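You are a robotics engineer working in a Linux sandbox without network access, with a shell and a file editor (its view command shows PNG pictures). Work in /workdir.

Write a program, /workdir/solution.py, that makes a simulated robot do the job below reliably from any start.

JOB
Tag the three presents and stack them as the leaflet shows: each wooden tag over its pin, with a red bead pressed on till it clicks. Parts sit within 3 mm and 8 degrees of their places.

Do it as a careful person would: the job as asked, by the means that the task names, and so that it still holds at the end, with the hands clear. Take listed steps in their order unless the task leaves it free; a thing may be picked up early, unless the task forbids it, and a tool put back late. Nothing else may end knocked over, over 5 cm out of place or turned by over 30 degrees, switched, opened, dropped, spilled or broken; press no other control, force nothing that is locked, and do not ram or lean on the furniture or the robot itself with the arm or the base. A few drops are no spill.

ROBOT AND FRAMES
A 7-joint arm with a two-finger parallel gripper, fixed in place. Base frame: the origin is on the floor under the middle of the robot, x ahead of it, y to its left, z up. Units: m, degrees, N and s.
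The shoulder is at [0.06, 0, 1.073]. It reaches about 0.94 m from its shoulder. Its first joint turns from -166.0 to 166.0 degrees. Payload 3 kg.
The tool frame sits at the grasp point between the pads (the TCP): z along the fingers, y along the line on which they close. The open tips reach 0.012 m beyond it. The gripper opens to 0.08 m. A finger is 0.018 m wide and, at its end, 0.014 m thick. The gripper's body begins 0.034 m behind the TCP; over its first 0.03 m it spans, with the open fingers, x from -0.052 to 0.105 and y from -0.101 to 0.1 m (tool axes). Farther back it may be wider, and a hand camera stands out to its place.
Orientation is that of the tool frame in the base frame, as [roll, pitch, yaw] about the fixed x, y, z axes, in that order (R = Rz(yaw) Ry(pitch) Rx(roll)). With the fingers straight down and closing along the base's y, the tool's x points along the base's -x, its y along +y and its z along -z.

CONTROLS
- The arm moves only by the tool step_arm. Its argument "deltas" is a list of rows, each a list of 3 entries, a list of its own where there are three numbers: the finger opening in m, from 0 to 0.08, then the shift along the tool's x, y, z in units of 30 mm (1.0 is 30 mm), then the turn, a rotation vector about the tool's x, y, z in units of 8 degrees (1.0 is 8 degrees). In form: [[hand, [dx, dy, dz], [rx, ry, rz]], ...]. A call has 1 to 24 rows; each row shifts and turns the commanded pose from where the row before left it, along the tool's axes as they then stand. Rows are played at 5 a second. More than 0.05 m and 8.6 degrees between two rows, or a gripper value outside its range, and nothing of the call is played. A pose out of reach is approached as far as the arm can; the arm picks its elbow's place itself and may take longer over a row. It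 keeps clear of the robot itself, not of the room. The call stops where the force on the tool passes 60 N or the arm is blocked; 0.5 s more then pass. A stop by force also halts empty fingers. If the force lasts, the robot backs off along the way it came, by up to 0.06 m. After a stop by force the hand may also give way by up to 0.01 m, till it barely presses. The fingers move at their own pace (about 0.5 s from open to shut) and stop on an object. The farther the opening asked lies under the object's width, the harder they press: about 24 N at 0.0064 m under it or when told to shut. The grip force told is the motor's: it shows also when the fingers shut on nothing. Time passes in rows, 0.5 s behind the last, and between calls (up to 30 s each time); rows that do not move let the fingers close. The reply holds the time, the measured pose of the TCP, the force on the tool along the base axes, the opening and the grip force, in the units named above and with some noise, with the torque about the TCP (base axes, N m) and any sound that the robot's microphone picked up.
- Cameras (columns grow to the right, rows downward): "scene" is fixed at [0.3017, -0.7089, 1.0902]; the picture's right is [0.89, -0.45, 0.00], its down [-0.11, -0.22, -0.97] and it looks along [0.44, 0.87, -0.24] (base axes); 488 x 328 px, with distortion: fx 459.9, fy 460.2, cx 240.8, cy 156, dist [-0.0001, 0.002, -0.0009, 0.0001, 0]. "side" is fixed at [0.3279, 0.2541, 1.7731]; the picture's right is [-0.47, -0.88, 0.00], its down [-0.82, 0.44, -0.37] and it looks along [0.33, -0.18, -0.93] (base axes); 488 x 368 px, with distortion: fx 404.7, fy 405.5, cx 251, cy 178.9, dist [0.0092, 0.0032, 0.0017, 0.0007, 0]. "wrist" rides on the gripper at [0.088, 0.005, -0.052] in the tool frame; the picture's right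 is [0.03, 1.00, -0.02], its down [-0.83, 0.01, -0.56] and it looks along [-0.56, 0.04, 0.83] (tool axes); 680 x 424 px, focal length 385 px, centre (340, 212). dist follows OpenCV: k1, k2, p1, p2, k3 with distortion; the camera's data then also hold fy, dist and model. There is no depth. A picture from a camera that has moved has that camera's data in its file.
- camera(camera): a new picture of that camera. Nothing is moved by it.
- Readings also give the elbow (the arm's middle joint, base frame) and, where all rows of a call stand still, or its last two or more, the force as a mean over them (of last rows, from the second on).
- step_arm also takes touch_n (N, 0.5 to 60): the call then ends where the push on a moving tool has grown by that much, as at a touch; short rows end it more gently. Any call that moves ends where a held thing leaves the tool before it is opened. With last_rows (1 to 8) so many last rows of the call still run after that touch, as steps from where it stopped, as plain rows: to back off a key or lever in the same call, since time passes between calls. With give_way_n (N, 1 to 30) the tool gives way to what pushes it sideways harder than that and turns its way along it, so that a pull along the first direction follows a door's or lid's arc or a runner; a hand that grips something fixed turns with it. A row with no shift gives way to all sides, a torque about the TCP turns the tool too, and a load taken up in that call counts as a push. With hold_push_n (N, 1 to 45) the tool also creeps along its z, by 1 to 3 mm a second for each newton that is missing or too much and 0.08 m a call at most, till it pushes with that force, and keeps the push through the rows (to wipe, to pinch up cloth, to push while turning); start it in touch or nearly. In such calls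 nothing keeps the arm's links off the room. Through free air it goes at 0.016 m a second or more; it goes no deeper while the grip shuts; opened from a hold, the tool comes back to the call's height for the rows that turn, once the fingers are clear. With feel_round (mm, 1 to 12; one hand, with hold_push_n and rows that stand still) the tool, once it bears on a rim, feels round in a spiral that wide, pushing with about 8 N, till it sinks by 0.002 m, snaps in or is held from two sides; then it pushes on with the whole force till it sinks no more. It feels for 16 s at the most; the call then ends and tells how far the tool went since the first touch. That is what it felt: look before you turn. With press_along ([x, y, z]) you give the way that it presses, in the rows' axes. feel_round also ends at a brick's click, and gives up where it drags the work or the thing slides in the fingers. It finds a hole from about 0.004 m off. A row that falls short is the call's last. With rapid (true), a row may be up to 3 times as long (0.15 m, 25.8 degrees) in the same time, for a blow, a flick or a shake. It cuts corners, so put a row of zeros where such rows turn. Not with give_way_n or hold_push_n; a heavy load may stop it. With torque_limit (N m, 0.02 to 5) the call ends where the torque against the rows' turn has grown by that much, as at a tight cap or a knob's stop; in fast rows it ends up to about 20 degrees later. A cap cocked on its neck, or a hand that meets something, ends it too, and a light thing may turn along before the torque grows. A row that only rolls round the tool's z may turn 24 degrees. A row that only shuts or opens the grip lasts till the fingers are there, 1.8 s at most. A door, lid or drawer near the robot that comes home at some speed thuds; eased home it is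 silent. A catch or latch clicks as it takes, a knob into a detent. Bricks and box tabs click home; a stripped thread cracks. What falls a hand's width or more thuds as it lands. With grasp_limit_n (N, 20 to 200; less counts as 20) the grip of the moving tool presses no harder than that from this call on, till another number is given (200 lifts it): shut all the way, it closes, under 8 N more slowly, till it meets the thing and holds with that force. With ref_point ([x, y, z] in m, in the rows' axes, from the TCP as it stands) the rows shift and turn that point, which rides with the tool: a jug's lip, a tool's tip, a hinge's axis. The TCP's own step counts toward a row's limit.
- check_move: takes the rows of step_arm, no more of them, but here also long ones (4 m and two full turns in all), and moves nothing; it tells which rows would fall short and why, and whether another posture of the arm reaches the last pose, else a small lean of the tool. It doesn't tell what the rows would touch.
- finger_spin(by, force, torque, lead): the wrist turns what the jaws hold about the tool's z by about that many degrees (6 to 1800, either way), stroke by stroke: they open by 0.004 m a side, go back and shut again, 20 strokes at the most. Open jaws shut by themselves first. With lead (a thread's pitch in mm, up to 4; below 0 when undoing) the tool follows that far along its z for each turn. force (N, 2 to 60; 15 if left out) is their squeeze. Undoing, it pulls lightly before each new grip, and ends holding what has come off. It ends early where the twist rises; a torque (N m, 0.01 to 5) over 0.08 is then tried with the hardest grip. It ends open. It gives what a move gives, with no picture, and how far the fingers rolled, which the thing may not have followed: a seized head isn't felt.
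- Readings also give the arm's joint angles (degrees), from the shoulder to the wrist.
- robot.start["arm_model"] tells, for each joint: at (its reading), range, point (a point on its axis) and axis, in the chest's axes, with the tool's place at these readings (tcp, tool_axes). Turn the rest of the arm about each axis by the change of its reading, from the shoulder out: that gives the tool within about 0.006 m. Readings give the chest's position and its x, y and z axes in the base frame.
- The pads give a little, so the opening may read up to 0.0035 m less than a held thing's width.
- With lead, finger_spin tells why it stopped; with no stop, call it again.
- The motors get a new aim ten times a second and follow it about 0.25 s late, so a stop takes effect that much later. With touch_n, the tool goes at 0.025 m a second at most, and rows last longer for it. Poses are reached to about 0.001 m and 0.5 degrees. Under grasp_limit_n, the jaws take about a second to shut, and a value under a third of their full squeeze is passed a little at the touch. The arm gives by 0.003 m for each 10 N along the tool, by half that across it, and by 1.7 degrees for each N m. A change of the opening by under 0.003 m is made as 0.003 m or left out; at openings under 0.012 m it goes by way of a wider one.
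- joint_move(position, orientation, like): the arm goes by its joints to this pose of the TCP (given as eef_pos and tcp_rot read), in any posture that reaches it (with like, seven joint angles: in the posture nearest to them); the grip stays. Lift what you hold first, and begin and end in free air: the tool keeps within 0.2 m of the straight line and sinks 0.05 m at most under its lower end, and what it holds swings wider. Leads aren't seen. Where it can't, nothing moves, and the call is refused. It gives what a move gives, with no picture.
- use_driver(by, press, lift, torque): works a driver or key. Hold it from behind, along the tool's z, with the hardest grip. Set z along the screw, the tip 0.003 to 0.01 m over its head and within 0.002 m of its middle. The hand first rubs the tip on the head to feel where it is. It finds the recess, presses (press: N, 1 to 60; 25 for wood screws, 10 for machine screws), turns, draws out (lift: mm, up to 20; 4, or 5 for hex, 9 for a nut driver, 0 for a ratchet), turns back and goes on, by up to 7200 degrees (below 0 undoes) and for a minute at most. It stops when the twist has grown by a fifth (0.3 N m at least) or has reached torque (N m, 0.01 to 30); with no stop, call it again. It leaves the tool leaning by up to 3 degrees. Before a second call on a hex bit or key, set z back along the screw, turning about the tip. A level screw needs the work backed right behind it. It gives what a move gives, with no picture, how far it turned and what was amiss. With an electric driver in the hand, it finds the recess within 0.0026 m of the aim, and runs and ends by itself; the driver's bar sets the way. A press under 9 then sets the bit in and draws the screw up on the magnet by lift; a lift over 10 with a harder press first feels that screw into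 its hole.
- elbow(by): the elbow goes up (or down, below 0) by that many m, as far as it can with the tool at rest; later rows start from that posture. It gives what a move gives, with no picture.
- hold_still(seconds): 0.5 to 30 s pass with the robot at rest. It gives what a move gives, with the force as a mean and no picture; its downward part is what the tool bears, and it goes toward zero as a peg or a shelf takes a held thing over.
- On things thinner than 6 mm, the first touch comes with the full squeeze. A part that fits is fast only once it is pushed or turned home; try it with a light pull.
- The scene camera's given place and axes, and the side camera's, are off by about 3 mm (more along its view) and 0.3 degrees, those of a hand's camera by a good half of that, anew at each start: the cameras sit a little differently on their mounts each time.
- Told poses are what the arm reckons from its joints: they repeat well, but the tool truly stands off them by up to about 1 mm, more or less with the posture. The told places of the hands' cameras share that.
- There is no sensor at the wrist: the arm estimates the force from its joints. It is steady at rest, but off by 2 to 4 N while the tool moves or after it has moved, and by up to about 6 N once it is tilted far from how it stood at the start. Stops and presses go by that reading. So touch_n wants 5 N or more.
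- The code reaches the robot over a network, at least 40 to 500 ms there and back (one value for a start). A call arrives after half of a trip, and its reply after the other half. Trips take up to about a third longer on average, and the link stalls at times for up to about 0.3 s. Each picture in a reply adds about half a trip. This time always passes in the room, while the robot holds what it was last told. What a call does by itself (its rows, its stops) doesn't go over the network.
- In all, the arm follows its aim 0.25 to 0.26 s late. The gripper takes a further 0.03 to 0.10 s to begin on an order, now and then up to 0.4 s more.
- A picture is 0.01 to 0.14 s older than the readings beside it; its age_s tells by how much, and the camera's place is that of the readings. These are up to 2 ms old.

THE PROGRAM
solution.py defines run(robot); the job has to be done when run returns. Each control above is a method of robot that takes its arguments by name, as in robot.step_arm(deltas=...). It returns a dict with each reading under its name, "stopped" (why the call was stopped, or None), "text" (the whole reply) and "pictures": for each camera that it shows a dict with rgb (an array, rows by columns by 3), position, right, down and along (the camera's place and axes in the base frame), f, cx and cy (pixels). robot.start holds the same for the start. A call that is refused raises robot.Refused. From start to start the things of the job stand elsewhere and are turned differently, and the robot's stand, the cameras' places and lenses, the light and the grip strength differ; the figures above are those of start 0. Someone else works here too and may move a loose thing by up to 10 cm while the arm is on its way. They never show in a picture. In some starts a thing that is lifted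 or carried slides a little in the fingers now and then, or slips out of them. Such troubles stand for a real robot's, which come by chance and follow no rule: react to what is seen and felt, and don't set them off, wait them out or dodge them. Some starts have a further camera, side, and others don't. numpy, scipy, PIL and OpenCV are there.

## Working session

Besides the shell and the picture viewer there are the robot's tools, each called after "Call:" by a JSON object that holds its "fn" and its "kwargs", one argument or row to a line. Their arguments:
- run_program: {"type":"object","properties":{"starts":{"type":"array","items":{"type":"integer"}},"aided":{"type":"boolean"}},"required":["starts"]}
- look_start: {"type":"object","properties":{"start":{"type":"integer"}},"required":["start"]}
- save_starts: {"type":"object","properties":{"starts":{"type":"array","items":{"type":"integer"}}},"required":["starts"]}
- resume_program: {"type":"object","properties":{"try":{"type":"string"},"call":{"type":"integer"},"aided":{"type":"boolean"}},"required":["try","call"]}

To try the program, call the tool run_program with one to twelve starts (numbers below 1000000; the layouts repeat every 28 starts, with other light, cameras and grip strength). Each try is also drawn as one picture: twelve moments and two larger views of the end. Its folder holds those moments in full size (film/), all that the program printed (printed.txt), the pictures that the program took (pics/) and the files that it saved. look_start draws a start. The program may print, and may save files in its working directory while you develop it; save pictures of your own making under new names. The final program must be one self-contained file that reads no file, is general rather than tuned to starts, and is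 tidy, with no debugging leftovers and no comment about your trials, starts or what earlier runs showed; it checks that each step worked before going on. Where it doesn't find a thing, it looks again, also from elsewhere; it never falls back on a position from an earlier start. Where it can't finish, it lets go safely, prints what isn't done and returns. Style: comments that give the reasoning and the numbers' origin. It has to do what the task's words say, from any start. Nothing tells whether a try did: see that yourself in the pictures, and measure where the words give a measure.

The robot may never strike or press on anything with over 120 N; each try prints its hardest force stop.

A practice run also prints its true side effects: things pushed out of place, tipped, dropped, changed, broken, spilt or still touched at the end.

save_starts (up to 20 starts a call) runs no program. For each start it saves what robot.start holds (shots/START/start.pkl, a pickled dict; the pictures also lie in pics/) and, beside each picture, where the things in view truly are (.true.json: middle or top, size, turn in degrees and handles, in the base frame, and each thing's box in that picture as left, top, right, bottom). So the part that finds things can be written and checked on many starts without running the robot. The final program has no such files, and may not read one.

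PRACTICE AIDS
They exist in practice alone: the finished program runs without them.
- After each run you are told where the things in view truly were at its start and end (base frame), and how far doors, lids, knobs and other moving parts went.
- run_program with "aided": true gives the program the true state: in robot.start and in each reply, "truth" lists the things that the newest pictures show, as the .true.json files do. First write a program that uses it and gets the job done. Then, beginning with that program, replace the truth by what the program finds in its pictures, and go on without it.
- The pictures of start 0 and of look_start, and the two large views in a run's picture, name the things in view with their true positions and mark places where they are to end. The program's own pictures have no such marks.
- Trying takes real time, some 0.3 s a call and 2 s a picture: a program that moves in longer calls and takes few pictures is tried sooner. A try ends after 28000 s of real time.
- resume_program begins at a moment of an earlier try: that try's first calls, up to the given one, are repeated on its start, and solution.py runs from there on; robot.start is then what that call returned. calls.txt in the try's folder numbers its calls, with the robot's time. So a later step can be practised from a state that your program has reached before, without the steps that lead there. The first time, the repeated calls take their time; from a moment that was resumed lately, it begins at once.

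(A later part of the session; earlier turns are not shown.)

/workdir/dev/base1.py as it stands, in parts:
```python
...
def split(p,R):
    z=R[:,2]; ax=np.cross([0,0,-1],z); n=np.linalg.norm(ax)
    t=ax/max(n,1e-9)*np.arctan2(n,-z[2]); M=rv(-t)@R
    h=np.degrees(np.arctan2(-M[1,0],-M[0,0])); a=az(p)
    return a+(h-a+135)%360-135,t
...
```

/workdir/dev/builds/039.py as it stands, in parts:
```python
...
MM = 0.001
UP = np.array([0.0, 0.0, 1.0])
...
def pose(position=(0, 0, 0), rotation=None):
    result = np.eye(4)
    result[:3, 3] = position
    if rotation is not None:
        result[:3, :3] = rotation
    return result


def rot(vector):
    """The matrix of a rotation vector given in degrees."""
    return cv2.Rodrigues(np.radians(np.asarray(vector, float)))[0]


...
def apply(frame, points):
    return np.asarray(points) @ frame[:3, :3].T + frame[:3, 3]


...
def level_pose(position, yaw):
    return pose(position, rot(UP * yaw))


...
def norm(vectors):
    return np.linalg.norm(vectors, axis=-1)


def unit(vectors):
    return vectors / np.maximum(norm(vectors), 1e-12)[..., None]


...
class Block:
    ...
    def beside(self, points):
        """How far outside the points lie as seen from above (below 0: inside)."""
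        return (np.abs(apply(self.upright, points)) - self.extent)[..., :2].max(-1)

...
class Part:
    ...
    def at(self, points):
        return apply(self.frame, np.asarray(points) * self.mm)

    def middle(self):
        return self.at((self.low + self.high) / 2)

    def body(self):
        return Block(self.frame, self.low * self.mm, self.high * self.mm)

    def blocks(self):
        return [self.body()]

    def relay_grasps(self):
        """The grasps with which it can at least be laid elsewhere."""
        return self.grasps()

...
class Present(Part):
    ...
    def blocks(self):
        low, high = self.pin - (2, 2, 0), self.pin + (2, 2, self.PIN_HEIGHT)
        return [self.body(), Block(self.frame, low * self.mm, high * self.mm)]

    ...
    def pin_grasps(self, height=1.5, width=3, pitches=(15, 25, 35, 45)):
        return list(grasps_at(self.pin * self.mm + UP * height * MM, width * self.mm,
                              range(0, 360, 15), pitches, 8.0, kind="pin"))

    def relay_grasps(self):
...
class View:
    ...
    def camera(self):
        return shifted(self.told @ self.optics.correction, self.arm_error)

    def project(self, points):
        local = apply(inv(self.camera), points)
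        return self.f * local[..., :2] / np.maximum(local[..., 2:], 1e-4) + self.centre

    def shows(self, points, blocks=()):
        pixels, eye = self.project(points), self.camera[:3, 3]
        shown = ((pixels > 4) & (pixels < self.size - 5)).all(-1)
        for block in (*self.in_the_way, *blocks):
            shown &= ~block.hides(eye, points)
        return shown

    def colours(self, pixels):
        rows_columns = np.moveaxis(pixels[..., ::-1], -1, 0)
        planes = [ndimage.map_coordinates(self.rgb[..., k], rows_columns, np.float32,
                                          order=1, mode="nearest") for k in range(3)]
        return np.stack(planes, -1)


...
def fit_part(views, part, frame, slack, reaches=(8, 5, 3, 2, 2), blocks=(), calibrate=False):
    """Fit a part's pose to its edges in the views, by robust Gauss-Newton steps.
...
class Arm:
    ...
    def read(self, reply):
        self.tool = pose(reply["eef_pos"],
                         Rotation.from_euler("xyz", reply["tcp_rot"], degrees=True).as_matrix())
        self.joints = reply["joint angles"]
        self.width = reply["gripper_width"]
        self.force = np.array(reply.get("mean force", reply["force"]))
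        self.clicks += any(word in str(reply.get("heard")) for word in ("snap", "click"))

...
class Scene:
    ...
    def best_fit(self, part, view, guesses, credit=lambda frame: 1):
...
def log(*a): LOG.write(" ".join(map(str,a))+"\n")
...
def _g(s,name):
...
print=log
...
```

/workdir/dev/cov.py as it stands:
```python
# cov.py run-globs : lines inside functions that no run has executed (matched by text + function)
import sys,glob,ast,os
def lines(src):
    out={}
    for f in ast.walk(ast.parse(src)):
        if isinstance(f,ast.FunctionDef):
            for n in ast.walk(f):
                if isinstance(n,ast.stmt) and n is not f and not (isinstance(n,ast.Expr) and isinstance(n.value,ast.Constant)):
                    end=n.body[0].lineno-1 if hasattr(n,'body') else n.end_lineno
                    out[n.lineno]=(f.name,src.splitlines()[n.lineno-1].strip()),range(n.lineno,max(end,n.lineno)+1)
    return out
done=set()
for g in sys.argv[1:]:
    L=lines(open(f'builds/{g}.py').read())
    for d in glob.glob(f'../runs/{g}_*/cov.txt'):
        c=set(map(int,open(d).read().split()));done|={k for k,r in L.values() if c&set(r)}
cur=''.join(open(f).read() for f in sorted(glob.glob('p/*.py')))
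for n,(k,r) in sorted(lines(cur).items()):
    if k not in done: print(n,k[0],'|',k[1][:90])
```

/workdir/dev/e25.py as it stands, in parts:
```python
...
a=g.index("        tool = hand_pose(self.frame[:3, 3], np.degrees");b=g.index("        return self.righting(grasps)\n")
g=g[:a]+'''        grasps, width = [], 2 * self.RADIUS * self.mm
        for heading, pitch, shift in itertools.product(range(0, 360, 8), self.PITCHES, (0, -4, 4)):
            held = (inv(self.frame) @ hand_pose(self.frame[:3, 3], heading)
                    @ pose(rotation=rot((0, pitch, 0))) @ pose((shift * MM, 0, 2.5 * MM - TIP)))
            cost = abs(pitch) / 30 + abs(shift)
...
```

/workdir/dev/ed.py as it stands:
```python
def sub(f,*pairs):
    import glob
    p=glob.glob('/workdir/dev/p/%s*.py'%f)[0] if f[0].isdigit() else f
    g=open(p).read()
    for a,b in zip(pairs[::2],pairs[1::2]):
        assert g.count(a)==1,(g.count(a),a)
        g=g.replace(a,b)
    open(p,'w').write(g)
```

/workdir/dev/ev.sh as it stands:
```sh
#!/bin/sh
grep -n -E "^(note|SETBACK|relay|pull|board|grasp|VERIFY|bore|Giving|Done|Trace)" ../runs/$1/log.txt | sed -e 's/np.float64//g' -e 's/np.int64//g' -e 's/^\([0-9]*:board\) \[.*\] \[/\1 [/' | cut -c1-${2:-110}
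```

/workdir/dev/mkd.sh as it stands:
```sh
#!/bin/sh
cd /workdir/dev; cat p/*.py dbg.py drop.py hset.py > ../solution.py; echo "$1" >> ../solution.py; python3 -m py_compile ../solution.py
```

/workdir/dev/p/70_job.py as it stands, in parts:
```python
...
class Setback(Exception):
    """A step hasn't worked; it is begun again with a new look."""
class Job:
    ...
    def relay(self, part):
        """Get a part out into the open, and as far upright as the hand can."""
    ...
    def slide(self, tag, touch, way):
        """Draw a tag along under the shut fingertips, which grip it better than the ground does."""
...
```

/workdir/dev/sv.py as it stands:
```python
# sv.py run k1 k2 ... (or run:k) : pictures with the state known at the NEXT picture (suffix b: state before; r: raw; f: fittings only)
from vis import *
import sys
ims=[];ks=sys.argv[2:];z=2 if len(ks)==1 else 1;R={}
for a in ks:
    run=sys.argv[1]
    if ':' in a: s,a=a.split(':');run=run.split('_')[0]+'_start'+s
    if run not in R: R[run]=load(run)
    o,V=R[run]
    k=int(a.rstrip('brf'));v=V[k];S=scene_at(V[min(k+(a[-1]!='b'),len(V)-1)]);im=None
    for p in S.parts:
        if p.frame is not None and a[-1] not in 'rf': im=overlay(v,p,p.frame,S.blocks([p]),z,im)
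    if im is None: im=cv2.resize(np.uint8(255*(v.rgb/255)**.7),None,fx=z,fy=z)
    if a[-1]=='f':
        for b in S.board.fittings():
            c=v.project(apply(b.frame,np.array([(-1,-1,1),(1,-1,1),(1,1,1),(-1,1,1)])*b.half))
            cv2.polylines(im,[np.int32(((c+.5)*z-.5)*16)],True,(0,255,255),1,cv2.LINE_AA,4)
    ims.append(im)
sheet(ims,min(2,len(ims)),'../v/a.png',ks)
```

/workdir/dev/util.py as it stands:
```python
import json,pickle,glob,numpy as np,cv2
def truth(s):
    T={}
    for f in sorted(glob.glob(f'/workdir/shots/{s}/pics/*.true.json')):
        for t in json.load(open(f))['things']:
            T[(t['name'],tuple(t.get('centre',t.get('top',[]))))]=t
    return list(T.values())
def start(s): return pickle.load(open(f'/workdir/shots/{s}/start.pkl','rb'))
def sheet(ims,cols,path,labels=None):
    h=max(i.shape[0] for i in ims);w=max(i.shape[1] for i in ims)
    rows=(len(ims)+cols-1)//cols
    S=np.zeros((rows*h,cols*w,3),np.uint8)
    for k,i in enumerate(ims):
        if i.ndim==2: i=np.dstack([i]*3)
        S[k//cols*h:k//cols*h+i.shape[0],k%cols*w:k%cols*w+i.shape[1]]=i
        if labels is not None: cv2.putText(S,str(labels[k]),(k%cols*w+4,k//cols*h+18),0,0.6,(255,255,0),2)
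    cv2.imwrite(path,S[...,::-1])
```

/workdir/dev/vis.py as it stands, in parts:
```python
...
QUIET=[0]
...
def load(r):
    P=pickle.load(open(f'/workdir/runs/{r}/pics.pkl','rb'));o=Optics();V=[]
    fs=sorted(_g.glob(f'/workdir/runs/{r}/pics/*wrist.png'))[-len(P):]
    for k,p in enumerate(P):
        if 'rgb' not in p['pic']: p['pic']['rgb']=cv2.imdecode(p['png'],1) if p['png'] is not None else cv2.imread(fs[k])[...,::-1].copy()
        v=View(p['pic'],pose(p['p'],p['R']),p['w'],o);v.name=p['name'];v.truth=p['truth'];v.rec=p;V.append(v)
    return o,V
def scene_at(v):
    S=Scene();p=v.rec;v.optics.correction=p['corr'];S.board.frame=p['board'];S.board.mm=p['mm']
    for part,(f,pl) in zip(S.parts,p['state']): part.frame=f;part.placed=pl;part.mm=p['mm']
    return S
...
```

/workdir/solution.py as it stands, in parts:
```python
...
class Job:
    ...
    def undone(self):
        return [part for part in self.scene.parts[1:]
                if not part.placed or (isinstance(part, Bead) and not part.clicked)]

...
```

```bash
cd /workdir/dev; python3 cov.py 037 038 039
```

```text
401 relay_grasps | return self.grasps()
415 set_down | jaws = turn @ held[:3, 1]
416 set_down | turn = rot(turn_between(jaws, jaws * (1, 1, 0))) @ turn
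659 colours_fit | return table.sum() > board.sum()
1286 free_place | return None
1440 check | raise Setback(f"the arm was stopped ({stopped})")
1466 first_sight | raise Setback("the brown present is nowhere to be seen")
1483 calibrate | brown.mm, self.arm.optics.correction = first, np.eye(4)
1484 calibrate | raise Setback("the pictures of the brown present don't agree")
1499 touch_off | raise Setback("the brown present's top isn't where it was seen")
1523 survey | board.frame = board.frame @ level_pose((0, 0, 0), 180)
1537 take_stock | raise Setback("the board isn't to be seen")
1547 take_stock | self.find(brown)
1574 find | scene.update(part, known)
1575 find | raise Setback(f"the {part.name} is nowhere to be seen")
1606 reach_for | raise Setback(f"the fingers met something at the {part.name}")
1623 seize | arm.grip(grasp.opening)
1624 seize | raise Setback(f"the fingers missed the {part.name}")
1656 put_aside | raise Setback(f"there is no room on the board for the {part.name}")
1676 bring | raise Setback(f"the {part.name} can't be put in place as it is held")
1682 bring | if isinstance(part, Present):       # in the hand, it hides too much for a search
1683 bring | raise Setback(f"the {part.base.name} isn't where it was")
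1684 bring | self.find(scene.brown)
1685 bring | if part.base is not scene.brown:
1686 bring | self.locate(part.base, azimuth(part.base.middle()))
1689 bring | raise Setback(f"the {part.name} couldn't be lined up")
1713 thread_tag | self.check(arm.rise(pin + 6 * MM))
1714 thread_tag | raise Setback(f"the {tag.name} didn't go over its pin")
1718 swivel | arm = self.arm
1720 swivel | arm.settle(shifted(arm.tool, UP * 1 * MM), 1 * MM, above=0.3 * MM)
1721 swivel | arm.grip(grasp.width + 1 * MM)
1722 swivel | turn, hold = wrap(yaw_of(tag.goal()) - yaw_of(tag.frame)), inv(tag.frame) @ arm.tool
1725 swivel | arm.move(*[frame @ hold for frame in frames], touch_n=8)
1726 swivel | tag.frame = arm.tool @ inv(hold)
1735 check_hold | raise Setback("the bead has slid in the fingers")
1874 transfer | return
1883 transfer | raise Setback(f"the {part.name} can't be turned under its bead")
1892 transfer | raise Setback(f"the {part.name} can't be gripped so that it goes in place")
1918 install | raise Setback(f"the bead on the {part.base.name} didn't click")
1940 inspect | self.find(scene.brown)
1941 inspect | raise Setback("the stack has been moved")
1954 recover | self.abandon()
1958 abandon | if self.held:
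1959 abandon | self.arm.sink(0.4, force=6)
1960 abandon | self.scene.update(self.held, self.arm.tool @ inv(self.hold))
1961 abandon | self.held = None
1962 abandon | self.let_go()
1972 persist | raise
2000 run | print(f"Giving up: {reason}.")
2001 run | job.abandon()
```

```bash
cd /workdir/dev; ./ev.sh 039_start223 110 | grep -v board | tail -22; echo; ./ev.sh 039_start230 100 | grep -v -e board -e bore -e grasp| tail -52; python3 - <<'E'
import pickle
print(len(pickle.load(open('../runs/039_start223/pics.pkl','rb'))))
E
```

```text
238:VERIFY green present True [0.12 0.   0.23]
242:grasp starry present 1.3s y0 sh0 L[0 0] tw-33
280:VERIFY starry present True [0.47 0.   0.11]
286:pull [-53.03  53.03   0.  ] 0.025 2646
343:pull [-20.    34.64   0.  ] 0.024 2646
404:grasp reindeer tag 2.2s y-41 sh4 L[0 0] tw184
447:VERIFY reindeer tag True [0.06 0.   0.4 ]
451:grasp nutcracker tag 1.0s y-40 sh0 L[0 0] tw179
464:note DROP nutcracker tag 9 11
468:SETBACK the nutcracker tag slipped out of the fingers
519:grasp nutcracker tag None
520:relay nutcracker tag None tilt 0.0
521:SETBACK the nutcracker tag can't be gripped where it lies
564:grasp nutcracker tag None
565:relay nutcracker tag None tilt 0.0
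566:SETBACK the nutcracker tag can't be gripped where it lies
609:grasp nutcracker tag None
610:relay nutcracker tag None tilt 0.0
611:SETBACK the nutcracker tag can't be gripped where it lies
654:grasp nutcracker tag None
655:relay nutcracker tag None tilt 0.0
656:note STUCK the nutcracker tag can't be gripped where it lies

73:note DROP green present 2 13
77:SETBACK the green present slipped out of the fingers
138:relay green present 12.1p y44 sh0 L[-12 -43] tw182 tilt 90.0
156:SETBACK the green present isn't seen in the fingers
158:note aside green present 0.0 [ 17.64 -41.4    0.  ] -31.002
223:pull [ 38.64 -10.35   0.  ] 0.032 2646
286:pull [ 38.97 -22.5    0.  ] 0.028 2646
358:pull [14.49 -3.88  0.  ] 0.024 2646
422:pull [-25.98 -15.     0.  ] 0.016 0
494:pull [28.98  7.76  0.  ] 0.035 2646
564:pull [-28.98  -7.76   0.  ] 0.013 0
635:relay green present 8.0p y44 sh0 L[0 0] tw43 tilt 0.0
650:note aside green present 0.0 [-0.37 -0.02  0.  ] 33.799
679:SETBACK the green present slipped out of the fingers
781:VERIFY green present True [0.7  0.   0.35]
803:SETBACK the starry present slipped out of the fingers
910:VERIFY starry present True [1.   0.   0.37]
917:pull [-86.6  50.    0. ] 0.032 2646
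987:pull [-64.95  37.5    0.  ] 0.051 2646
1056:pull [-17.68  17.68   0.  ] 0.01 2646
1170:VERIFY reindeer tag True [0.32 0.   0.02]
1195:note DROP nutcracker tag 7 24
1199:SETBACK the nutcracker tag slipped out of the fingers
1310:VERIFY starry present True [1.19 0.   0.25]
1376:VERIFY nutcracker tag True [0.36 0.   0.05]
1403:note DROP candy cane tag 3 24
1407:SETBACK the candy cane tag slipped out of the fingers
1467:relay candy cane tag None tilt 17.274
1468:note slide [25.  0.  0.] [-0. -0.  0.]
1538:SETBACK the candy cane tag slipped out of the fingers
1641:VERIFY candy cane tag True [0.35 0.   0.22]
1704:VERIFY red bead True [ 0.6   1.44 89.77]
1736:note DROP red bead 6 14
1740:SETBACK the red bead slipped out of the fingers
1956:SETBACK the bead didn't go over its pin
1958:note aside red bead 0.0 [ 5.02 14.14 -0.  ] -81.045
2040:VERIFY green present True [0.54 0.   0.34]
2078:relay red bead 5.1s y-9 sh0 L[ 70 -15] tw169 tilt 72.0
2094:note aside red bead 38.609 [ 0.09 40.   -0.  ] -70.668
2153:relay red bead 3.4s y4 sh0 L[-27  32] tw153 tilt 72.0
2173:note aside red bead 17.093 [  0.01 -25.     0.  ] -69.612
2256:VERIFY red bead True [ 0.49  1.44 30.15]
2319:VERIFY red bead True [  0.37   1.44 120.4 ]
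2348:Done: the presents are stacked and tagged, and all three beads have clicked.
83
```

```bash
cd /workdir/dev; python3 sv.py 039_start223 81 82 2>&1 | tail -3
```

```text
(no output)
```

View /workdir/v/a.png

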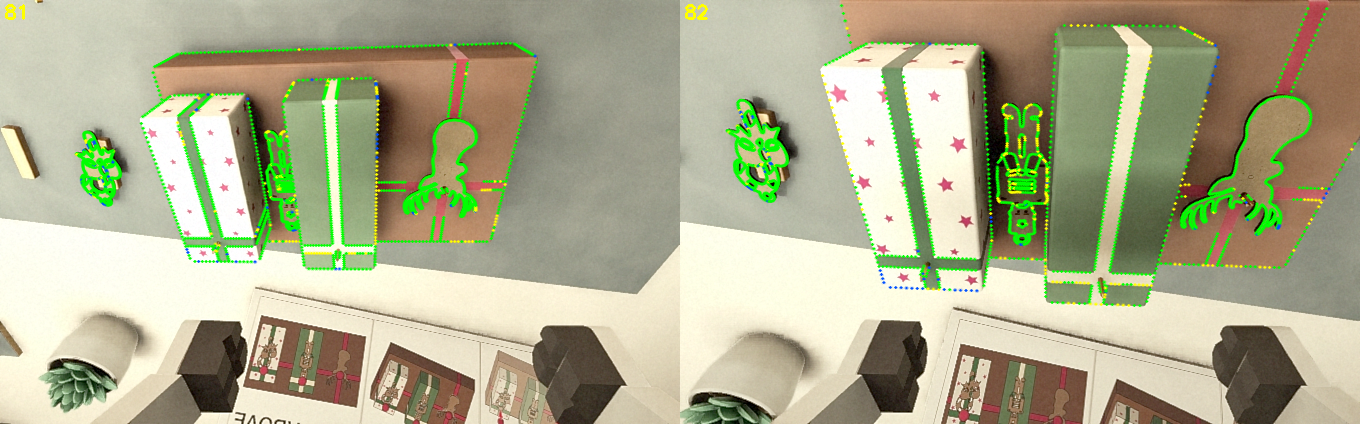

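```bash
cd /workdir/dev; cat mkr.py res.py; python3 - <<'E'
from ed import sub
sub('70','''        if not plan:
            raise Setback(f"the {part.name} can't be gripped where it lies")
        self.slide(part, *plan)
''','''        if plan:
            return self.slide(part, *plan)
        # It may have fallen between the small presents; then one of them has to make way.
        for present in sorted(self.scene.presents[1:], key=lambda each: each is part.base):
            if not isinstance(part, Present) and 0 < present.body().beside(part.middle()) < 0.06:
                return self.relay(present)
        raise Setback(f"the {part.name} can't be gripped where it lies")
''')
sub('30','''    def relay_grasps(self):
        """The grasps with which it can at least be laid elsewhere."""
        return self.grasps()

''','',
'''    def relay_grasps(self):
        grasps = self.grasps() + self.pin_grasps()
''','''    def relay_grasps(self):
        """The grasps with which it can at least be laid elsewhere."""
        grasps = self.grasps() + self.pin_grasps()
''',
'''
    @staticmethod
    def colours_fit(board, table):
        return table.sum() > board.sum()
''','')
E
python3 mkr.py "WHICH=();SHARE=(0,.9);SEED=3" "039_start223:grasp nutcracker tag None:1"
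```

```text
# mkr.py "harness settings" run:pattern ... : resume at the 2nd picture after the last log line with pattern
import sys,pickle,base64,re,os
T=[]
for a in sys.argv[2:]:
    r,pat,n=a.split(':');L=open(f'../runs/{r}/log.txt').read().split('\n');P=pickle.load(open(f'../runs/{r}/pics.pkl','rb'))
    i=[i for i,l in enumerate(L) if pat in l][int(n)]
    m=[re.search(r'#(\d+) pic (\d+)',l) for l in L[:i] if ' pic ' in l][-1];k=int(m[2])
    p={x:P[k][x] for x in ('p','corr','board','mm','state')};T.append(p);print(r,'call',m[1])
os.system(f'./mkd.sh "{sys.argv[1]}"')
open('../solution.py','a').write(open('res.py').read()+f'STATE={base64.b64encode(pickle.dumps(T))!r}\n')

# practice: resume with the scene of an earlier try
def _survey(s):
    import base64
    T=pickle.loads(base64.b64decode(STATE))
    p=min(T,key=lambda p:norm(p['p']-s.arm.tool[:3,3]));S=s.scene
    s.arm.optics.correction=p['corr'];S.board.frame=s.home=p['board'];S.board.mm=p['mm']
    for part,(f,pl) in zip(S.parts,p['state']): part.frame=f;part.placed=pl;part.mm=p['mm'];part.clicked=pl and isinstance(part,Bead)
    for b in S.beads:
        if not b.placed and all(t.placed for t in S.tags): b.tumbled=True;break
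Job.survey=_survey
039_start223 call 229
```

```bash
cd /workdir/dev; python3 - <<'E'
from ed import sub
sub('70','''                if type(part) is type(undone[0]):
''','''                if type(part) is type(undone[0]) and part is self.undone()[0]:
''')
E
python3 mkr.py "WHICH=();SHARE=(0,.9);SEED=3" "039_start223:grasp nutcracker tag None:1"; cp ../solution.py builds/040.py
```

```text
039_start223 call 229
```

Call:
{"fn": "resume_program", "kwargs": {
  "try": "039_start223",
  "call": 229,
  "aided": true
}}

```text
start 223: the program ran to its end; ended at 810 s after 260 calls; force stops 0; side effects: none; picture: runs/040_start223/film.png
truly, at the start (base frame, m): big brown present middle [0.473, 0.537, 0.771], turned -44.0 degrees; slim green present middle [0.317, 0.736, 0.771], turned -39.0 degrees; starry present middle [0.247, 0.768, 0.771], turned -46.0 degrees; reindeer tag middle [0.706, 0.317, 0.752], turned -61.0 degrees; nutcracker tag middle [0.649, 0.376, 0.752], turned -58.0 degrees; candy cane tag middle [0.604, 0.433, 0.752], turned -52.0 degrees; red bead middle [0.609, 0.204, 0.751], turned 34.0 degrees; red bead middle [0.605, 0.264, 0.751], turned -107.0 degrees; red bead middle [0.499, 0.302, 0.751], turned 87.0 degrees; tagging board middle [0.445, 0.52, 0.742], turned -48.0 degrees
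truly, at the end (base frame, m): big brown present middle [0.428, 0.552, 0.771], turned -39.0 degrees; slim green present middle [0.43, 0.549, 0.814], turned -39.0 degrees; starry present middle [0.495, 0.496, 0.814], turned -40.0 degrees; reindeer tag middle [0.373, 0.603, 0.788], turned -39.0 degrees; nutcracker tag middle [0.432, 0.553, 0.831], turned 141.0 degrees; candy cane tag middle [0.497, 0.5, 0.831], turned -40.0 degrees; red bead middle [0.517, 0.524, 0.841], turned 142.0 degrees; red bead middle [0.457, 0.582, 0.841], turned -89.0 degrees; red bead middle [0.381, 0.614, 0.798], turned 104.0 degrees; tagging board middle [0.447, 0.518, 0.742], turned -48.0 degrees; tagging leaflet middle [0.585, 0.853, 0.867], turned -56.0 degrees
```

```bash
cd /workdir/dev; ls ../runs | tail -1; ./ev.sh $(ls ../runs | tail -1) 100 | grep -v -e board -e bore
```

```text
040_start223
20:grasp nutcracker tag None
21:relay nutcracker tag None tilt 0.0
22:relay starry present 0.1s y0 sh0 L[0 0] tw1 tilt 0.0
36:note aside starry present 0.0 [ 0.03 -0.16  0.  ] -24.048
46:grasp nutcracker tag None
47:relay nutcracker tag None tilt 0.0
48:relay green present 0.1s y0 sh0 L[0 0] tw-6 tilt 0.0
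62:note aside green present 0.0 [ 0.21 -0.19  0.  ] -29.251
75:grasp nutcracker tag 4.2f y-40 sh0 L[0 0] tw178
121:VERIFY nutcracker tag True [0.27 0.   0.23]
131:grasp green present 1.0s y0 sh0 L[0 0] tw-29
173:VERIFY green present True [0.14 0.   0.13]
186:grasp starry present None
187:relay starry present 8.0p y37 sh0 L[0 0] tw40 tilt 0.0
200:note aside starry present 0.0 [-0.37 -0.09  0.  ] 34.288
210:grasp starry present 0.3s y0 sh0 L[0 0] tw-27
245:VERIFY starry present True [0.17 0.   0.05]
257:grasp candy cane tag 4.8s y-12 sh0 L[-20   0] tw180
307:VERIFY candy cane tag True [0.43 0.   0.17]
321:grasp red bead 0.1s y0 sh0 L[0 0] tw58
360:VERIFY red bead True [ 0.32  1.45 90.28]
381:grasp red bead 0.0s y0 sh0 L[0 0] tw52
418:VERIFY red bead True [ 0.45  1.45 89.98]
439:grasp red bead 0.2s y0 sh0 L[0 0] tw-32
477:VERIFY red bead True [  0.17   1.45 179.96]
509:Done: the presents are stacked and tagged, and all three beads have clicked.
```

```bash
cd /workdir/dev; grep "TRUTH nutc" ../runs/040_start223/log.txt | tail -2; cat > nf.py <<'E'
from vis import *
import sys
QUIET[0]=1;ims=[];lab=[]
for run in sys.argv[1:]:
    o,V=load(run);L=open(f'../runs/{run}/log.txt').read().split(' pic ')[1:];out=[];n=0
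    for k,v in enumerate(V[:-1]):
        if 'nutcracker tag is' not in L[k]: continue
        S=scene_at(v);t=S.tags[1]
        if 'hold change' in L[k]:
            pass
        f=S.best_fit(t,v,[t.frame])
        if not f: continue
        d=norm((f.frame-v.camera)[:3,3]);B=S.blocks([t])
        flip=f.frame@pose(-UP*t.THICKNESS*t.mm,rot((0,180,0)))
        g=fit_part([v],t,flip,t.SLACK,(3,2,2),B)
        out.append(f'{d*1e3:.0f}:{int(f.evidence)}/{int(g.evidence-f.evidence)}')
        if d<.13 and n<3:
            n+=1
            x,y=np.meshgrid(np.arange(-18,18,.16),np.arange(7,-88,-.16));P=apply(f.frame,np.stack([x,y,0*x],-1)*t.mm)
            ims.append(np.uint8(255*(v.colours(v.project(P))/255)**.7));lab.append(f'{run[:3]}:{k}')
    print(run,' '.join(out))
sheet(ims,6,'../v/a.png',lab)
E
python3 nf.py 040_start223 038_start222 039_start228 035_start224
```

```text
      TRUTH nutcracker tag (0.432, 0.554, 0.831) 141.0 180
      TRUTH nutcracker tag (0.432, 0.553, 0.831) 141.0 180
040_start223 221:555/-3 220:557/0 181:554/3 103:557/0 77:470/4 77:463/-9 67:81/-30 163:461/81 257:528/4 257:528/-7
038_start222 434:362/-3 182:548/-6 105:545/3 82:415/-9 82:368/0 164:547/-10 367:88/1 181:524/12 92:504/-1 161:549/2 211:534/-5 210:544/-8 210:533/-2 211:450/0 211:450/-3 207:435/1 242:480/-8 266:483/-7 179:446/-2 92:478/-6 161:455/1 354:126/-1 92:478/-5 161:460/-1
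039_start228 428:425/-39 430:401/21 186:557/0 97:557/-3 71:398/5 433:335/6 213:551/-3 185:557/0 98:557/0 71:401/8 71:411/4 171:542/4 218:517/-92 217:526/2 219:523/-1611
035_start224 429:368/0 179:557/0 95:557/0 70:360/-1 212:545/6 436:311/-9 210:545/6 180:545/-6 112:557/-7 92:134/2 91:135/2 79:35/5 160:545/-7 210:543/-16 209:547/-11
```

View /workdir/v/a.png

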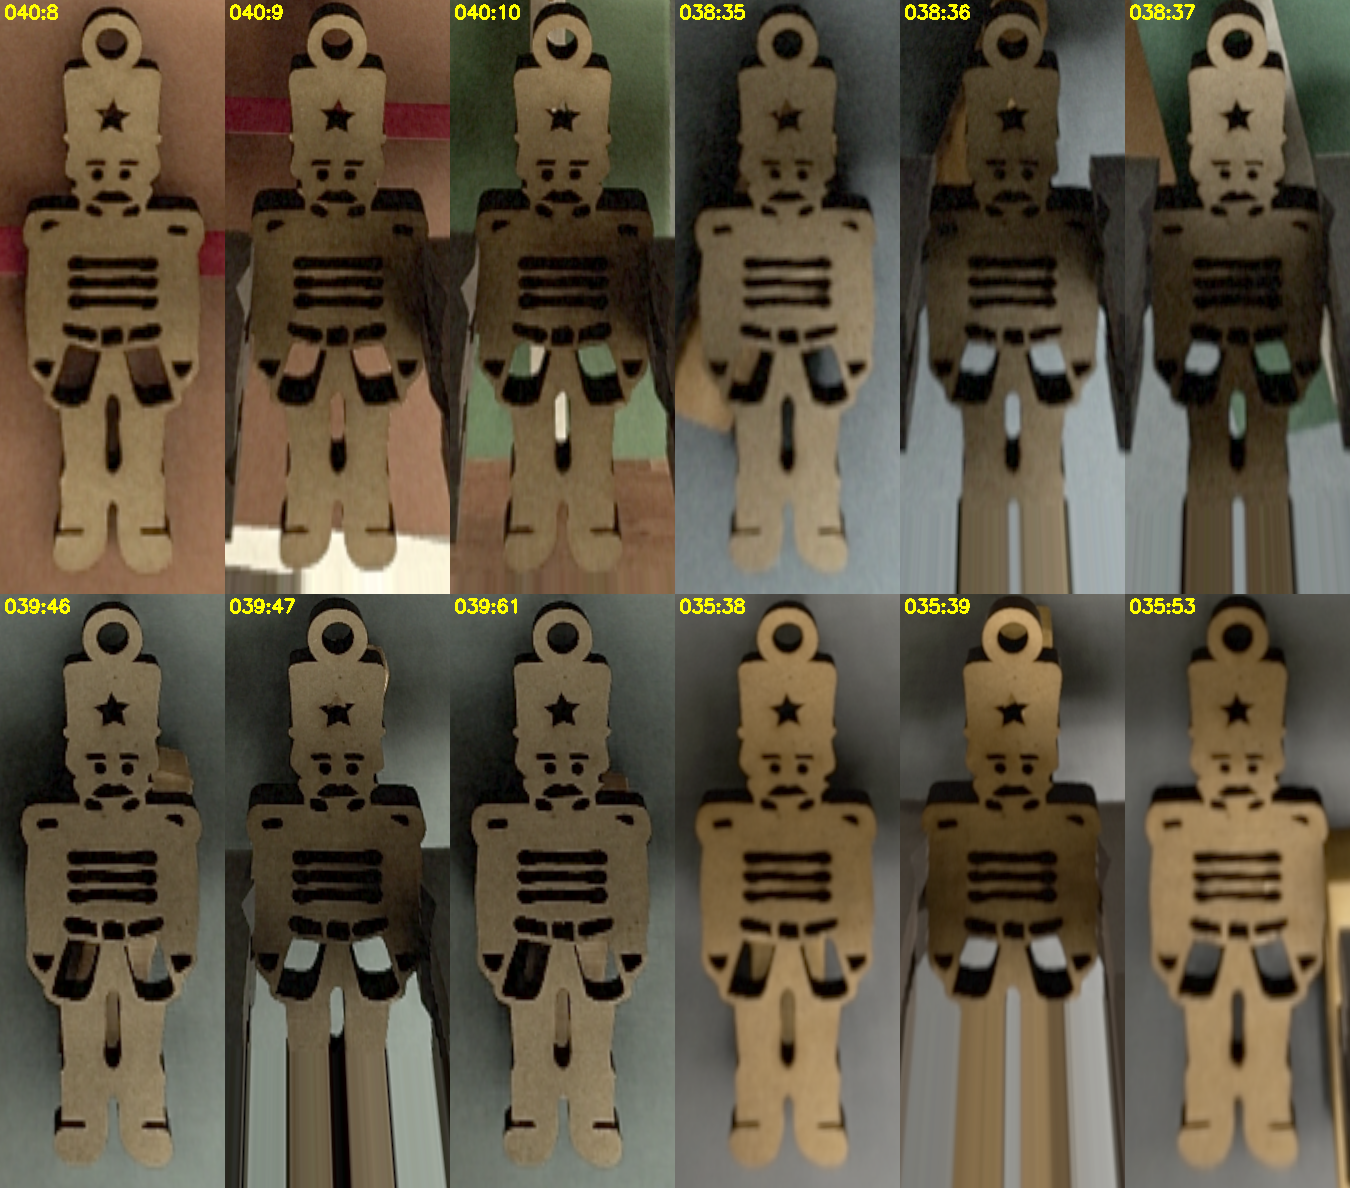

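```bash
cd /workdir/dev; grep -l "TRUTH nutcracker tag.* 1[5-8][0-9]$" ../runs/*/log.txt; cat > nf2.py <<'E'
from vis import *
import sys,re
QUIET[0]=1;D=[]
x,y=np.meshgrid(np.arange(-16,16.01,.2),np.arange(6,-86,-.2))
for d in sorted(_g.glob('../runs/02[1-9]*')+_g.glob('../runs/0[34]*'))[int(sys.argv[1])::2]:
    run=d[8:]
    try: o,V=load(run)
    except Exception as e: continue
    L=open(f'../runs/{run}/log.txt').read().split(' pic ')[1:]
    for k,v in enumerate(V[:-1]):
        m=re.findall(r'nutcracker tag is (\S+) (\S+) \[(.*)\] yaw (\S+) tilt (\S+)',L[k])
        if not m or 'hold change' in L[k]: continue
        m=m[-1];S=scene_at(v);t=S.tags[1]
        t.frame=level_pose(np.array(m[2].split(),float)*MM,float(m[3]))
        dist=norm(t.at((0,-29,0))-v.camera[:3,3])
        if dist>.27 or float(m[4])>1: continue
        P=t.at(np.stack([x,y,0*x],-1));tr=[q['tilt'] for q in v.truth or [] if 'nutc' in q['name'] and 'tilt' in q]
        D.append(dict(run=run,k=k,d=dist,im=v.colours(v.project(P))[...,0],ok=v.shows(P,S.blocks([t])),tr=tr[0] if tr else None,up=unit(v.camera[:3,3]-t.middle())[2],score=float(m[0])))
pickle.dump(D,open(f'/tmp/nf{sys.argv[1]}.pkl','wb'))
E
python3 nf2.py 0 & python3 nf2.py 1; wait; python3 - <<'E'
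from vis import *
D=pickle.load(open('/tmp/nf0.pkl','rb'))+pickle.load(open('/tmp/nf1.pkl','rb'))
print(len(D),sum(1 for d in D if (d['tr'] or 0)>90))
ims=[]
for lo,hi in ((0,.14),(.14,.22)):
    G=[d for d in D if lo<d['d']<hi and (d['tr'] or 0)<90]
    M=sum(d['ok']*d['im']/np.percentile(d['im'][170:280,20:140],70) for d in G)/np.maximum(1,sum(d['ok']*1 for d in G));A=M-M[:,::-1];print(len(G))
    ims+=[cv2.resize(np.uint8(np.clip(a,0,255))[...,None].repeat(3,2),None,fx=2,fy=2) for a in (M*200,128+A*300)]
    for _ in range(1):
        P=np.argwhere((A==ndimage.minimum_filter(A,7))&(A<-.17));print([(round(-16+.2*c,1),round(6-.2*r,1),round(float(A[r,c]),2)) for r,c in P.tolist()])
sheet(ims,4,'../v/a.png')
E
```

```text
../runs/039_start223/log.txt
../runs/040_start223/log.txtTraceback (most recent call last):
  File "/workdir/dev/nf2.py", line 5, in <module>
    for d in sorted(_g.glob('../runs/02[1-9]*')+_g.glob('../runs/0[34]*'))[int(sys.argv[1])::2]:
                    ^^
NameError: name '_g' is not defined
Traceback (most recent call last):
  File "/workdir/dev/nf2.py", line 5, in <module>
    for d in sorted(_g.glob('../runs/02[1-9]*')+_g.glob('../runs/0[34]*'))[int(sys.argv[1])::2]:
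                    ^^
NameError: name '_g' is not defined
Traceback (most recent call last):
  File "<stdin>", line 2, in <module>
FileNotFoundError: [Errno 2] No such file or directory: '/tmp/nf0.pkl'
```

View /workdir/v/a.png

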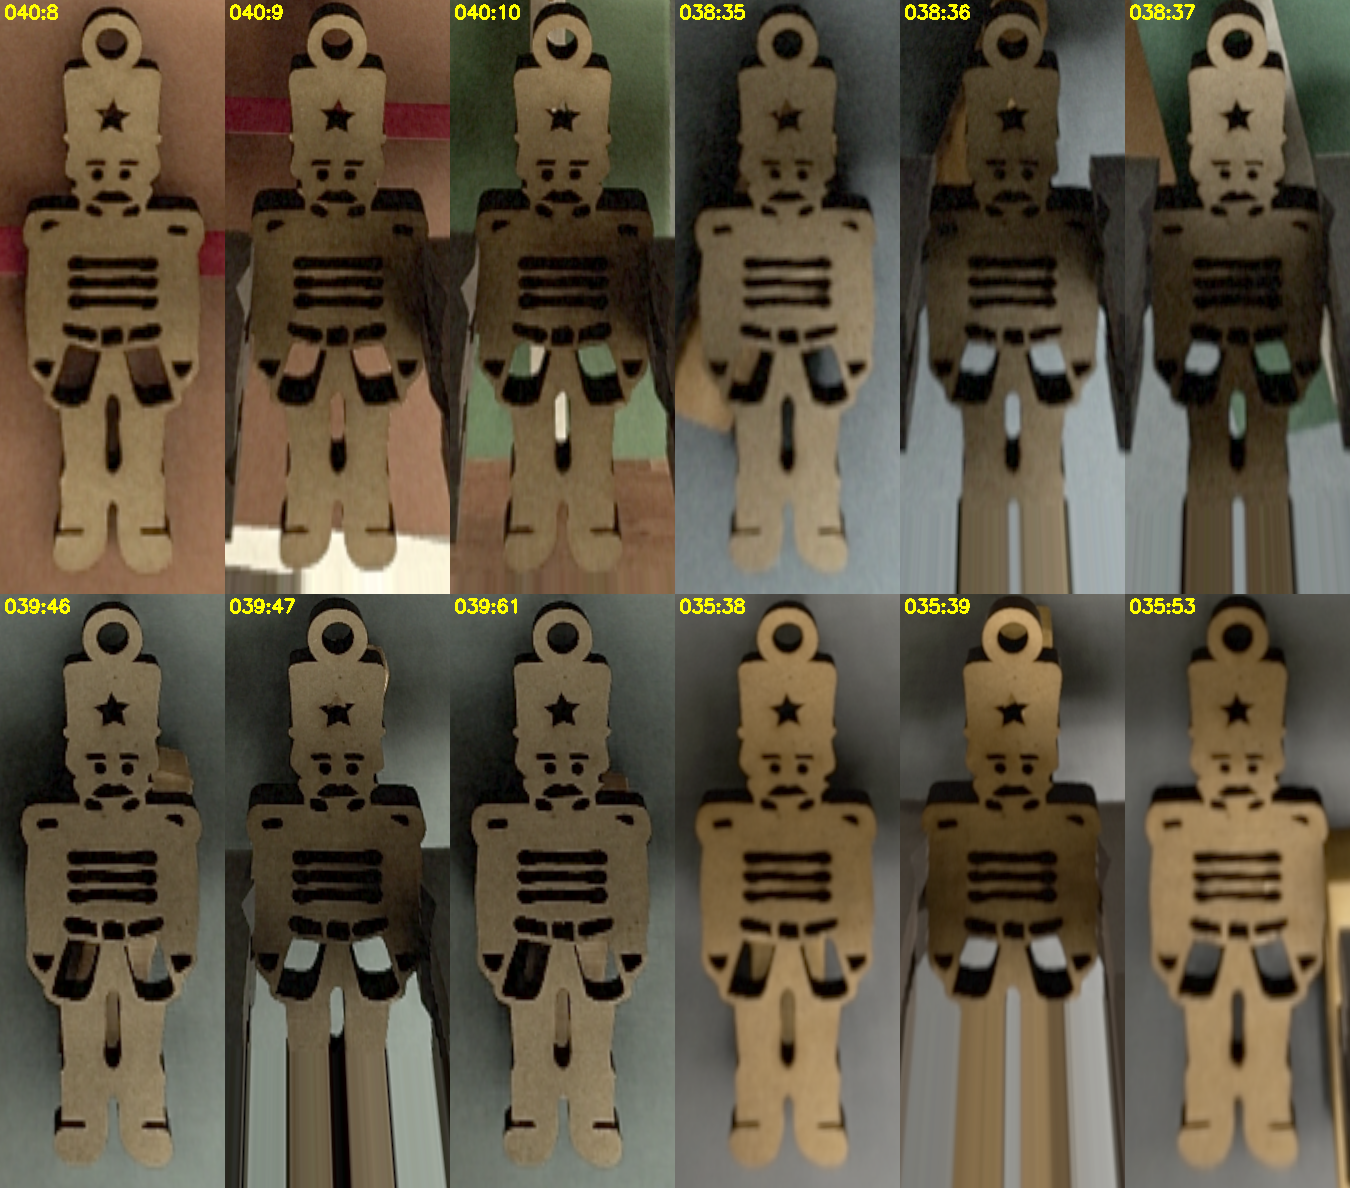

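```bash
cd /workdir/dev; sed -i 's/^import sys,re/import sys,re,glob as _g/' nf2.py; python3 nf2.py 0 & python3 nf2.py 1; wait; python3 - <<'E'
from vis import *
D=pickle.load(open('/tmp/nf0.pkl','rb'))+pickle.load(open('/tmp/nf1.pkl','rb'))
print(len(D),sum(1 for d in D if (d['tr'] or 0)>90))
for lo,hi in ((0,.14),(.14,.22)):
    G=[d for d in D if lo<d['d']<hi and (d['tr'] or 0)<90]
    M=sum(d['ok']*d['im']/np.percentile(d['im'][170:280,20:140],70) for d in G)/np.maximum(1,sum(d['ok']*1 for d in G));A=M-M[:,::-1];print(len(G))
    P=np.argwhere((A==ndimage.minimum_filter(A,7))&(A<-.17));print([(round(-16+.2*c,1),round(6-.2*r,1),round(float(A[r,c]),2)) for r,c in P.tolist()])
    for c in (27,133): print(np.int32(100*M[165:186,c-5:c+6].mean(1)))
E
```

```text
507 11
84
[(-4.0, 3.8, -0.22), (3.4, 3.4, -0.46), (4.0, 2.6, -0.46), (1.8, 2.0, -0.26), (-2.6, 0.0, -0.24), (-7.4, -3.4, -0.22), (3.4, -3.6, -0.17), (5.0, -3.8, -0.31), (7.4, -4.6, -0.45), (0.4, -6.2, -0.25), (-0.4, -9.4, -0.63), (7.4, -10.2, -0.26), (2.0, -10.6, -0.29), (-2.2, -11.4, -0.85), (7.2, -13.4, -0.36), (-1.2, -13.8, -0.38), (7.6, -15.4, -0.35), (7.0, -17.2, -0.31), (-4.2, -18.8, -0.32), (-1.2, -20.8, -0.38), (3.0, -21.2, -0.44), (6.0, -22.8, -0.53), (5.4, -25.0, -0.43), (-2.0, -25.4, -0.35), (1.8, -26.6, -0.18), (10.6, -26.6, -0.19), (-4.2, -27.0, -0.43), (13.4, -27.2, -0.49), (-1.4, -28.4, -0.19), (10.0, -28.6, -0.59), (-11.6, -29.8, -0.71), (-9.4, -29.8, -0.76), (13.6, -32.8, -0.24), (-7.0, -34.6, -0.27), (13.6, -36.0, -0.22), (-2.8, -37.2, -0.27), (5.2, -37.2, -0.19), (-7.0, -37.6, -0.3), (4.2, -39.2, -0.25), (13.8, -39.2, -0.22), (5.6, -40.0, -0.32), (-7.2, -40.8, -0.23), (2.4, -42.0, -0.18), (3.6, -42.0, -0.17), (-6.0, -44.8, -0.28), (8.0, -45.2, -0.27), (2.4, -46.6, -0.25), (3.8, -47.6, -0.33), (1.6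, -48.0, -0.32), (2.0, -50.0, -0.17), (-12.6, -50.8, -0.22), (9.4, -51.2, -0.24), (-11.8, -52.8, -0.21), (-8.8, -52.8, -0.18), (10.0, -53.0, -0.24), (-9.8, -56.8, -0.2), (7.2, -57.8, -0.29), (7.8, -66.6, -0.19), (-8.2, -77.2, -0.42), (0.8, -77.2, -0.17), (-4.6, -77.8, -0.35), (-8.6, -82.8, -0.25), (2.6, -83.0, -0.2)]
[94 97 97 97 97 96 96 94 87 72 52 33 21 14 14 20 34 53 73 88 94]
[ 94 100 101 101  99  92  79  63  49  39  34  35  41  52  67  80  90  96  99 100 100]
180
[(3.4, 3.2, -0.18), (5.2, -3.8, -0.18), (7.4, -4.6, -0.24), (-0.6, -9.6, -0.21), (-2.2, -11.4, -0.44), (7.2, -13.4, -0.19), (-1.0, -13.8, -0.2), (7.6, -15.4, -0.2), (7.2, -17.6, -0.18), (-1.2, -20.8, -0.2), (3.0, -21.2, -0.22), (6.0, -22.8, -0.26), (5.4, -25.0, -0.22), (-2.2, -25.2, -0.23), (-4.2, -26.8, -0.26), (13.4, -27.2, -0.32), (10.0, -28.6, -0.39), (-11.6, -29.8, -0.49), (-9.6, -29.8, -0.54), (-2.8, -37.4, -0.19), (-7.0, -37.6, -0.18), (5.6, -40.0, -0.25), (-6.0, -44.8, -0.2), (8.0, -45.2, -0.2), (3.8, -47.6, -0.26), (1.6, -48.0, -0.23), (8.0, -57.6, -0.23), (-8.2, -77.2, -0.23), (-4.8, -77.6, -0.19), (-8.6, -83.2, -0.22)]
[91 95 96 96 96 96 94 91 83 71 57 44 35 30 31 38 49 63 77 87 93]
[ 91  98 100 100  97  90  79  68  58  51  48  49  55  64  74  84  91  96  98  99 100]
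```

```bash
cd /workdir/dev; python3 - <<'E'
from vis import *
D=pickle.load(open('/tmp/nf0.pkl','rb'))+pickle.load(open('/tmp/nf1.pkl','rb'))
ys=np.arange(6,-86,-.2);r=slice(167,187)
def stat(d):
    o=[]
    for c in (27,133):
        p=d['im'][r,c-5:c+6:5].mean(1);dark=np.maximum(0,(p.max()+p.min())/2-p)+1e-9;o.append(dark@ys[r]/dark.sum())
    return o[1]-o[0]
for lo,hi in ((0,.13),(.13,.17),(.17,.2),(.2,.23),(.23,.28)):
    G=[d for d in D if lo<d['d']<hi and d['ok'][r,22:139].all()]
    a=np.array([stat(d) for d in G if (d['tr'] or 0)<90]);print(lo,len(a),np.percentile(a,(0,2,10,50,90,100)),'flipped',np.array([stat(d) for d in G if (d['tr'] or 0)>90]),[(d['run'][:3]+d['run'][9:],d['k'],d['tr'],d['score'],round(d['up'],2)) for d in G if stat(d)<.15 and (d['tr'] or 0)<90])
E
```

```text
0 78 [-3.22 -2.16  0.6   0.68  0.77  1.81] flipped [-0.67] [('039230', 122, 0, 1.0, np.float64(0.73)), ('021209', 33, None, 0.993, np.float64(0.74)), ('037232', 65, 0, 1.0, np.float64(0.72)), ('037232', 76, 0, 0.993, np.float64(0.74)), ('037232', 169, 0, 1.0, np.float64(0.74))]
0.13 11 [0.59 0.6  0.63 0.66 0.75 0.75] flipped [] []
0.17 153 [-2.81 -1.31  0.57  0.66  0.73  1.14] flipped [-0.53 -0.61] [('039230', 121, 0, 1.0, np.float64(0.86)), ('039230', 146, 0, 0.983, np.float64(0.86)), ('021209', 37, None, 0.993, np.float64(0.86)), ('037232', 64, 0, 0.984, np.float64(0.85)), ('037232', 69, 0, 0.98, np.float64(0.85)), ('037232', 75, 0, 0.983, np.float64(0.84)), ('037232', 177, 0, 0.995, np.float64(0.84))]
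0.2 103 [0.18 0.48 0.54 0.63 0.72 2.83] flipped [-0.62 -0.59 -0.45 -0.55 -0.6 ] []
0.23 148 [-2.91 -2.51 -0.35  0.64  0.86  2.66] flipped [-0.58 -0.76] [('039230', 156, 0, 0.974, np.float64(0.82)), ('039230', 221, 0, 0.967, np.float64(0.83)), ('021209', 77, None, 0.967, np.float64(0.82)), ('021209', 83, None, 0.963, np.float64(0.82)), ('021209', 89, None, 0.979, np.float64(0.82)), ('021209', 97, None, 0.972, np.float64(0.82)), ('021209', 103, None, 0.969, np.float64(0.81)), ('021209', 111, None, 0.969, np.float64(0.82)), ('021209', 117, None, 0.986, np.float64(0.82)), ('021209', 125, None, 0.962, np.float64(0.82)), ('021209', 131, None, 0.963, np.float64(0.82)), ('021209', 139, None, 0.972, np.float64(0.82)), ('021209', 145, None, 0.964, np.float64(0.82)), ('021209', 153, None, 0.967, np.float64(0.82)), ('021209', 167, None, 0.976, np.float64(0.82)), ('021209', 181, None, 0.962, np.float64(0.82)), ('021209', 195, None, 0.993, np.float64(0.82)), ('037232', 88, 0, 0.951, np.float64(0.81)), ('037232', 96, 0, 0.963, np.float64(0.81)), ('037232', 104, 0, 0.964, np.float64(0.81)), ('037232', 148, 0, 0.958, np.float64(0.81)), ('037232', 167, 0, 0.985, np.float64(0.81)), ('037232', 171, 0, 0.974, np.float64(0.81)), ('037232', 172, 0, 0.971, np.float64(0.8)), ('037232', 187, 0, 0.947, np.float64(0.81)), ('037232', 203, 0, 0.982, np.float64(0.81)), ('037232', 219, 0, 0.989, np.float64(0.81))]
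```

```bash
cd /workdir/dev; python3 - <<'E'
from vis import *
D=pickle.load(open('/tmp/nf0.pkl','rb'))+pickle.load(open('/tmp/nf1.pkl','rb'))
K=[('039_start230',122),('039_start230',121),('021_start209',33),('037_start232',65),('037_start232',169),('037_start232',69)]
ims=[np.uint8(np.clip(d['im']/d['im'].mean()*120,0,255))[...,None].repeat(3,2) for k in K for d in D if (d['run'],d['k'])==k]
sheet(ims,6,'../v/a.png')
E
```

```text
(no output)
```

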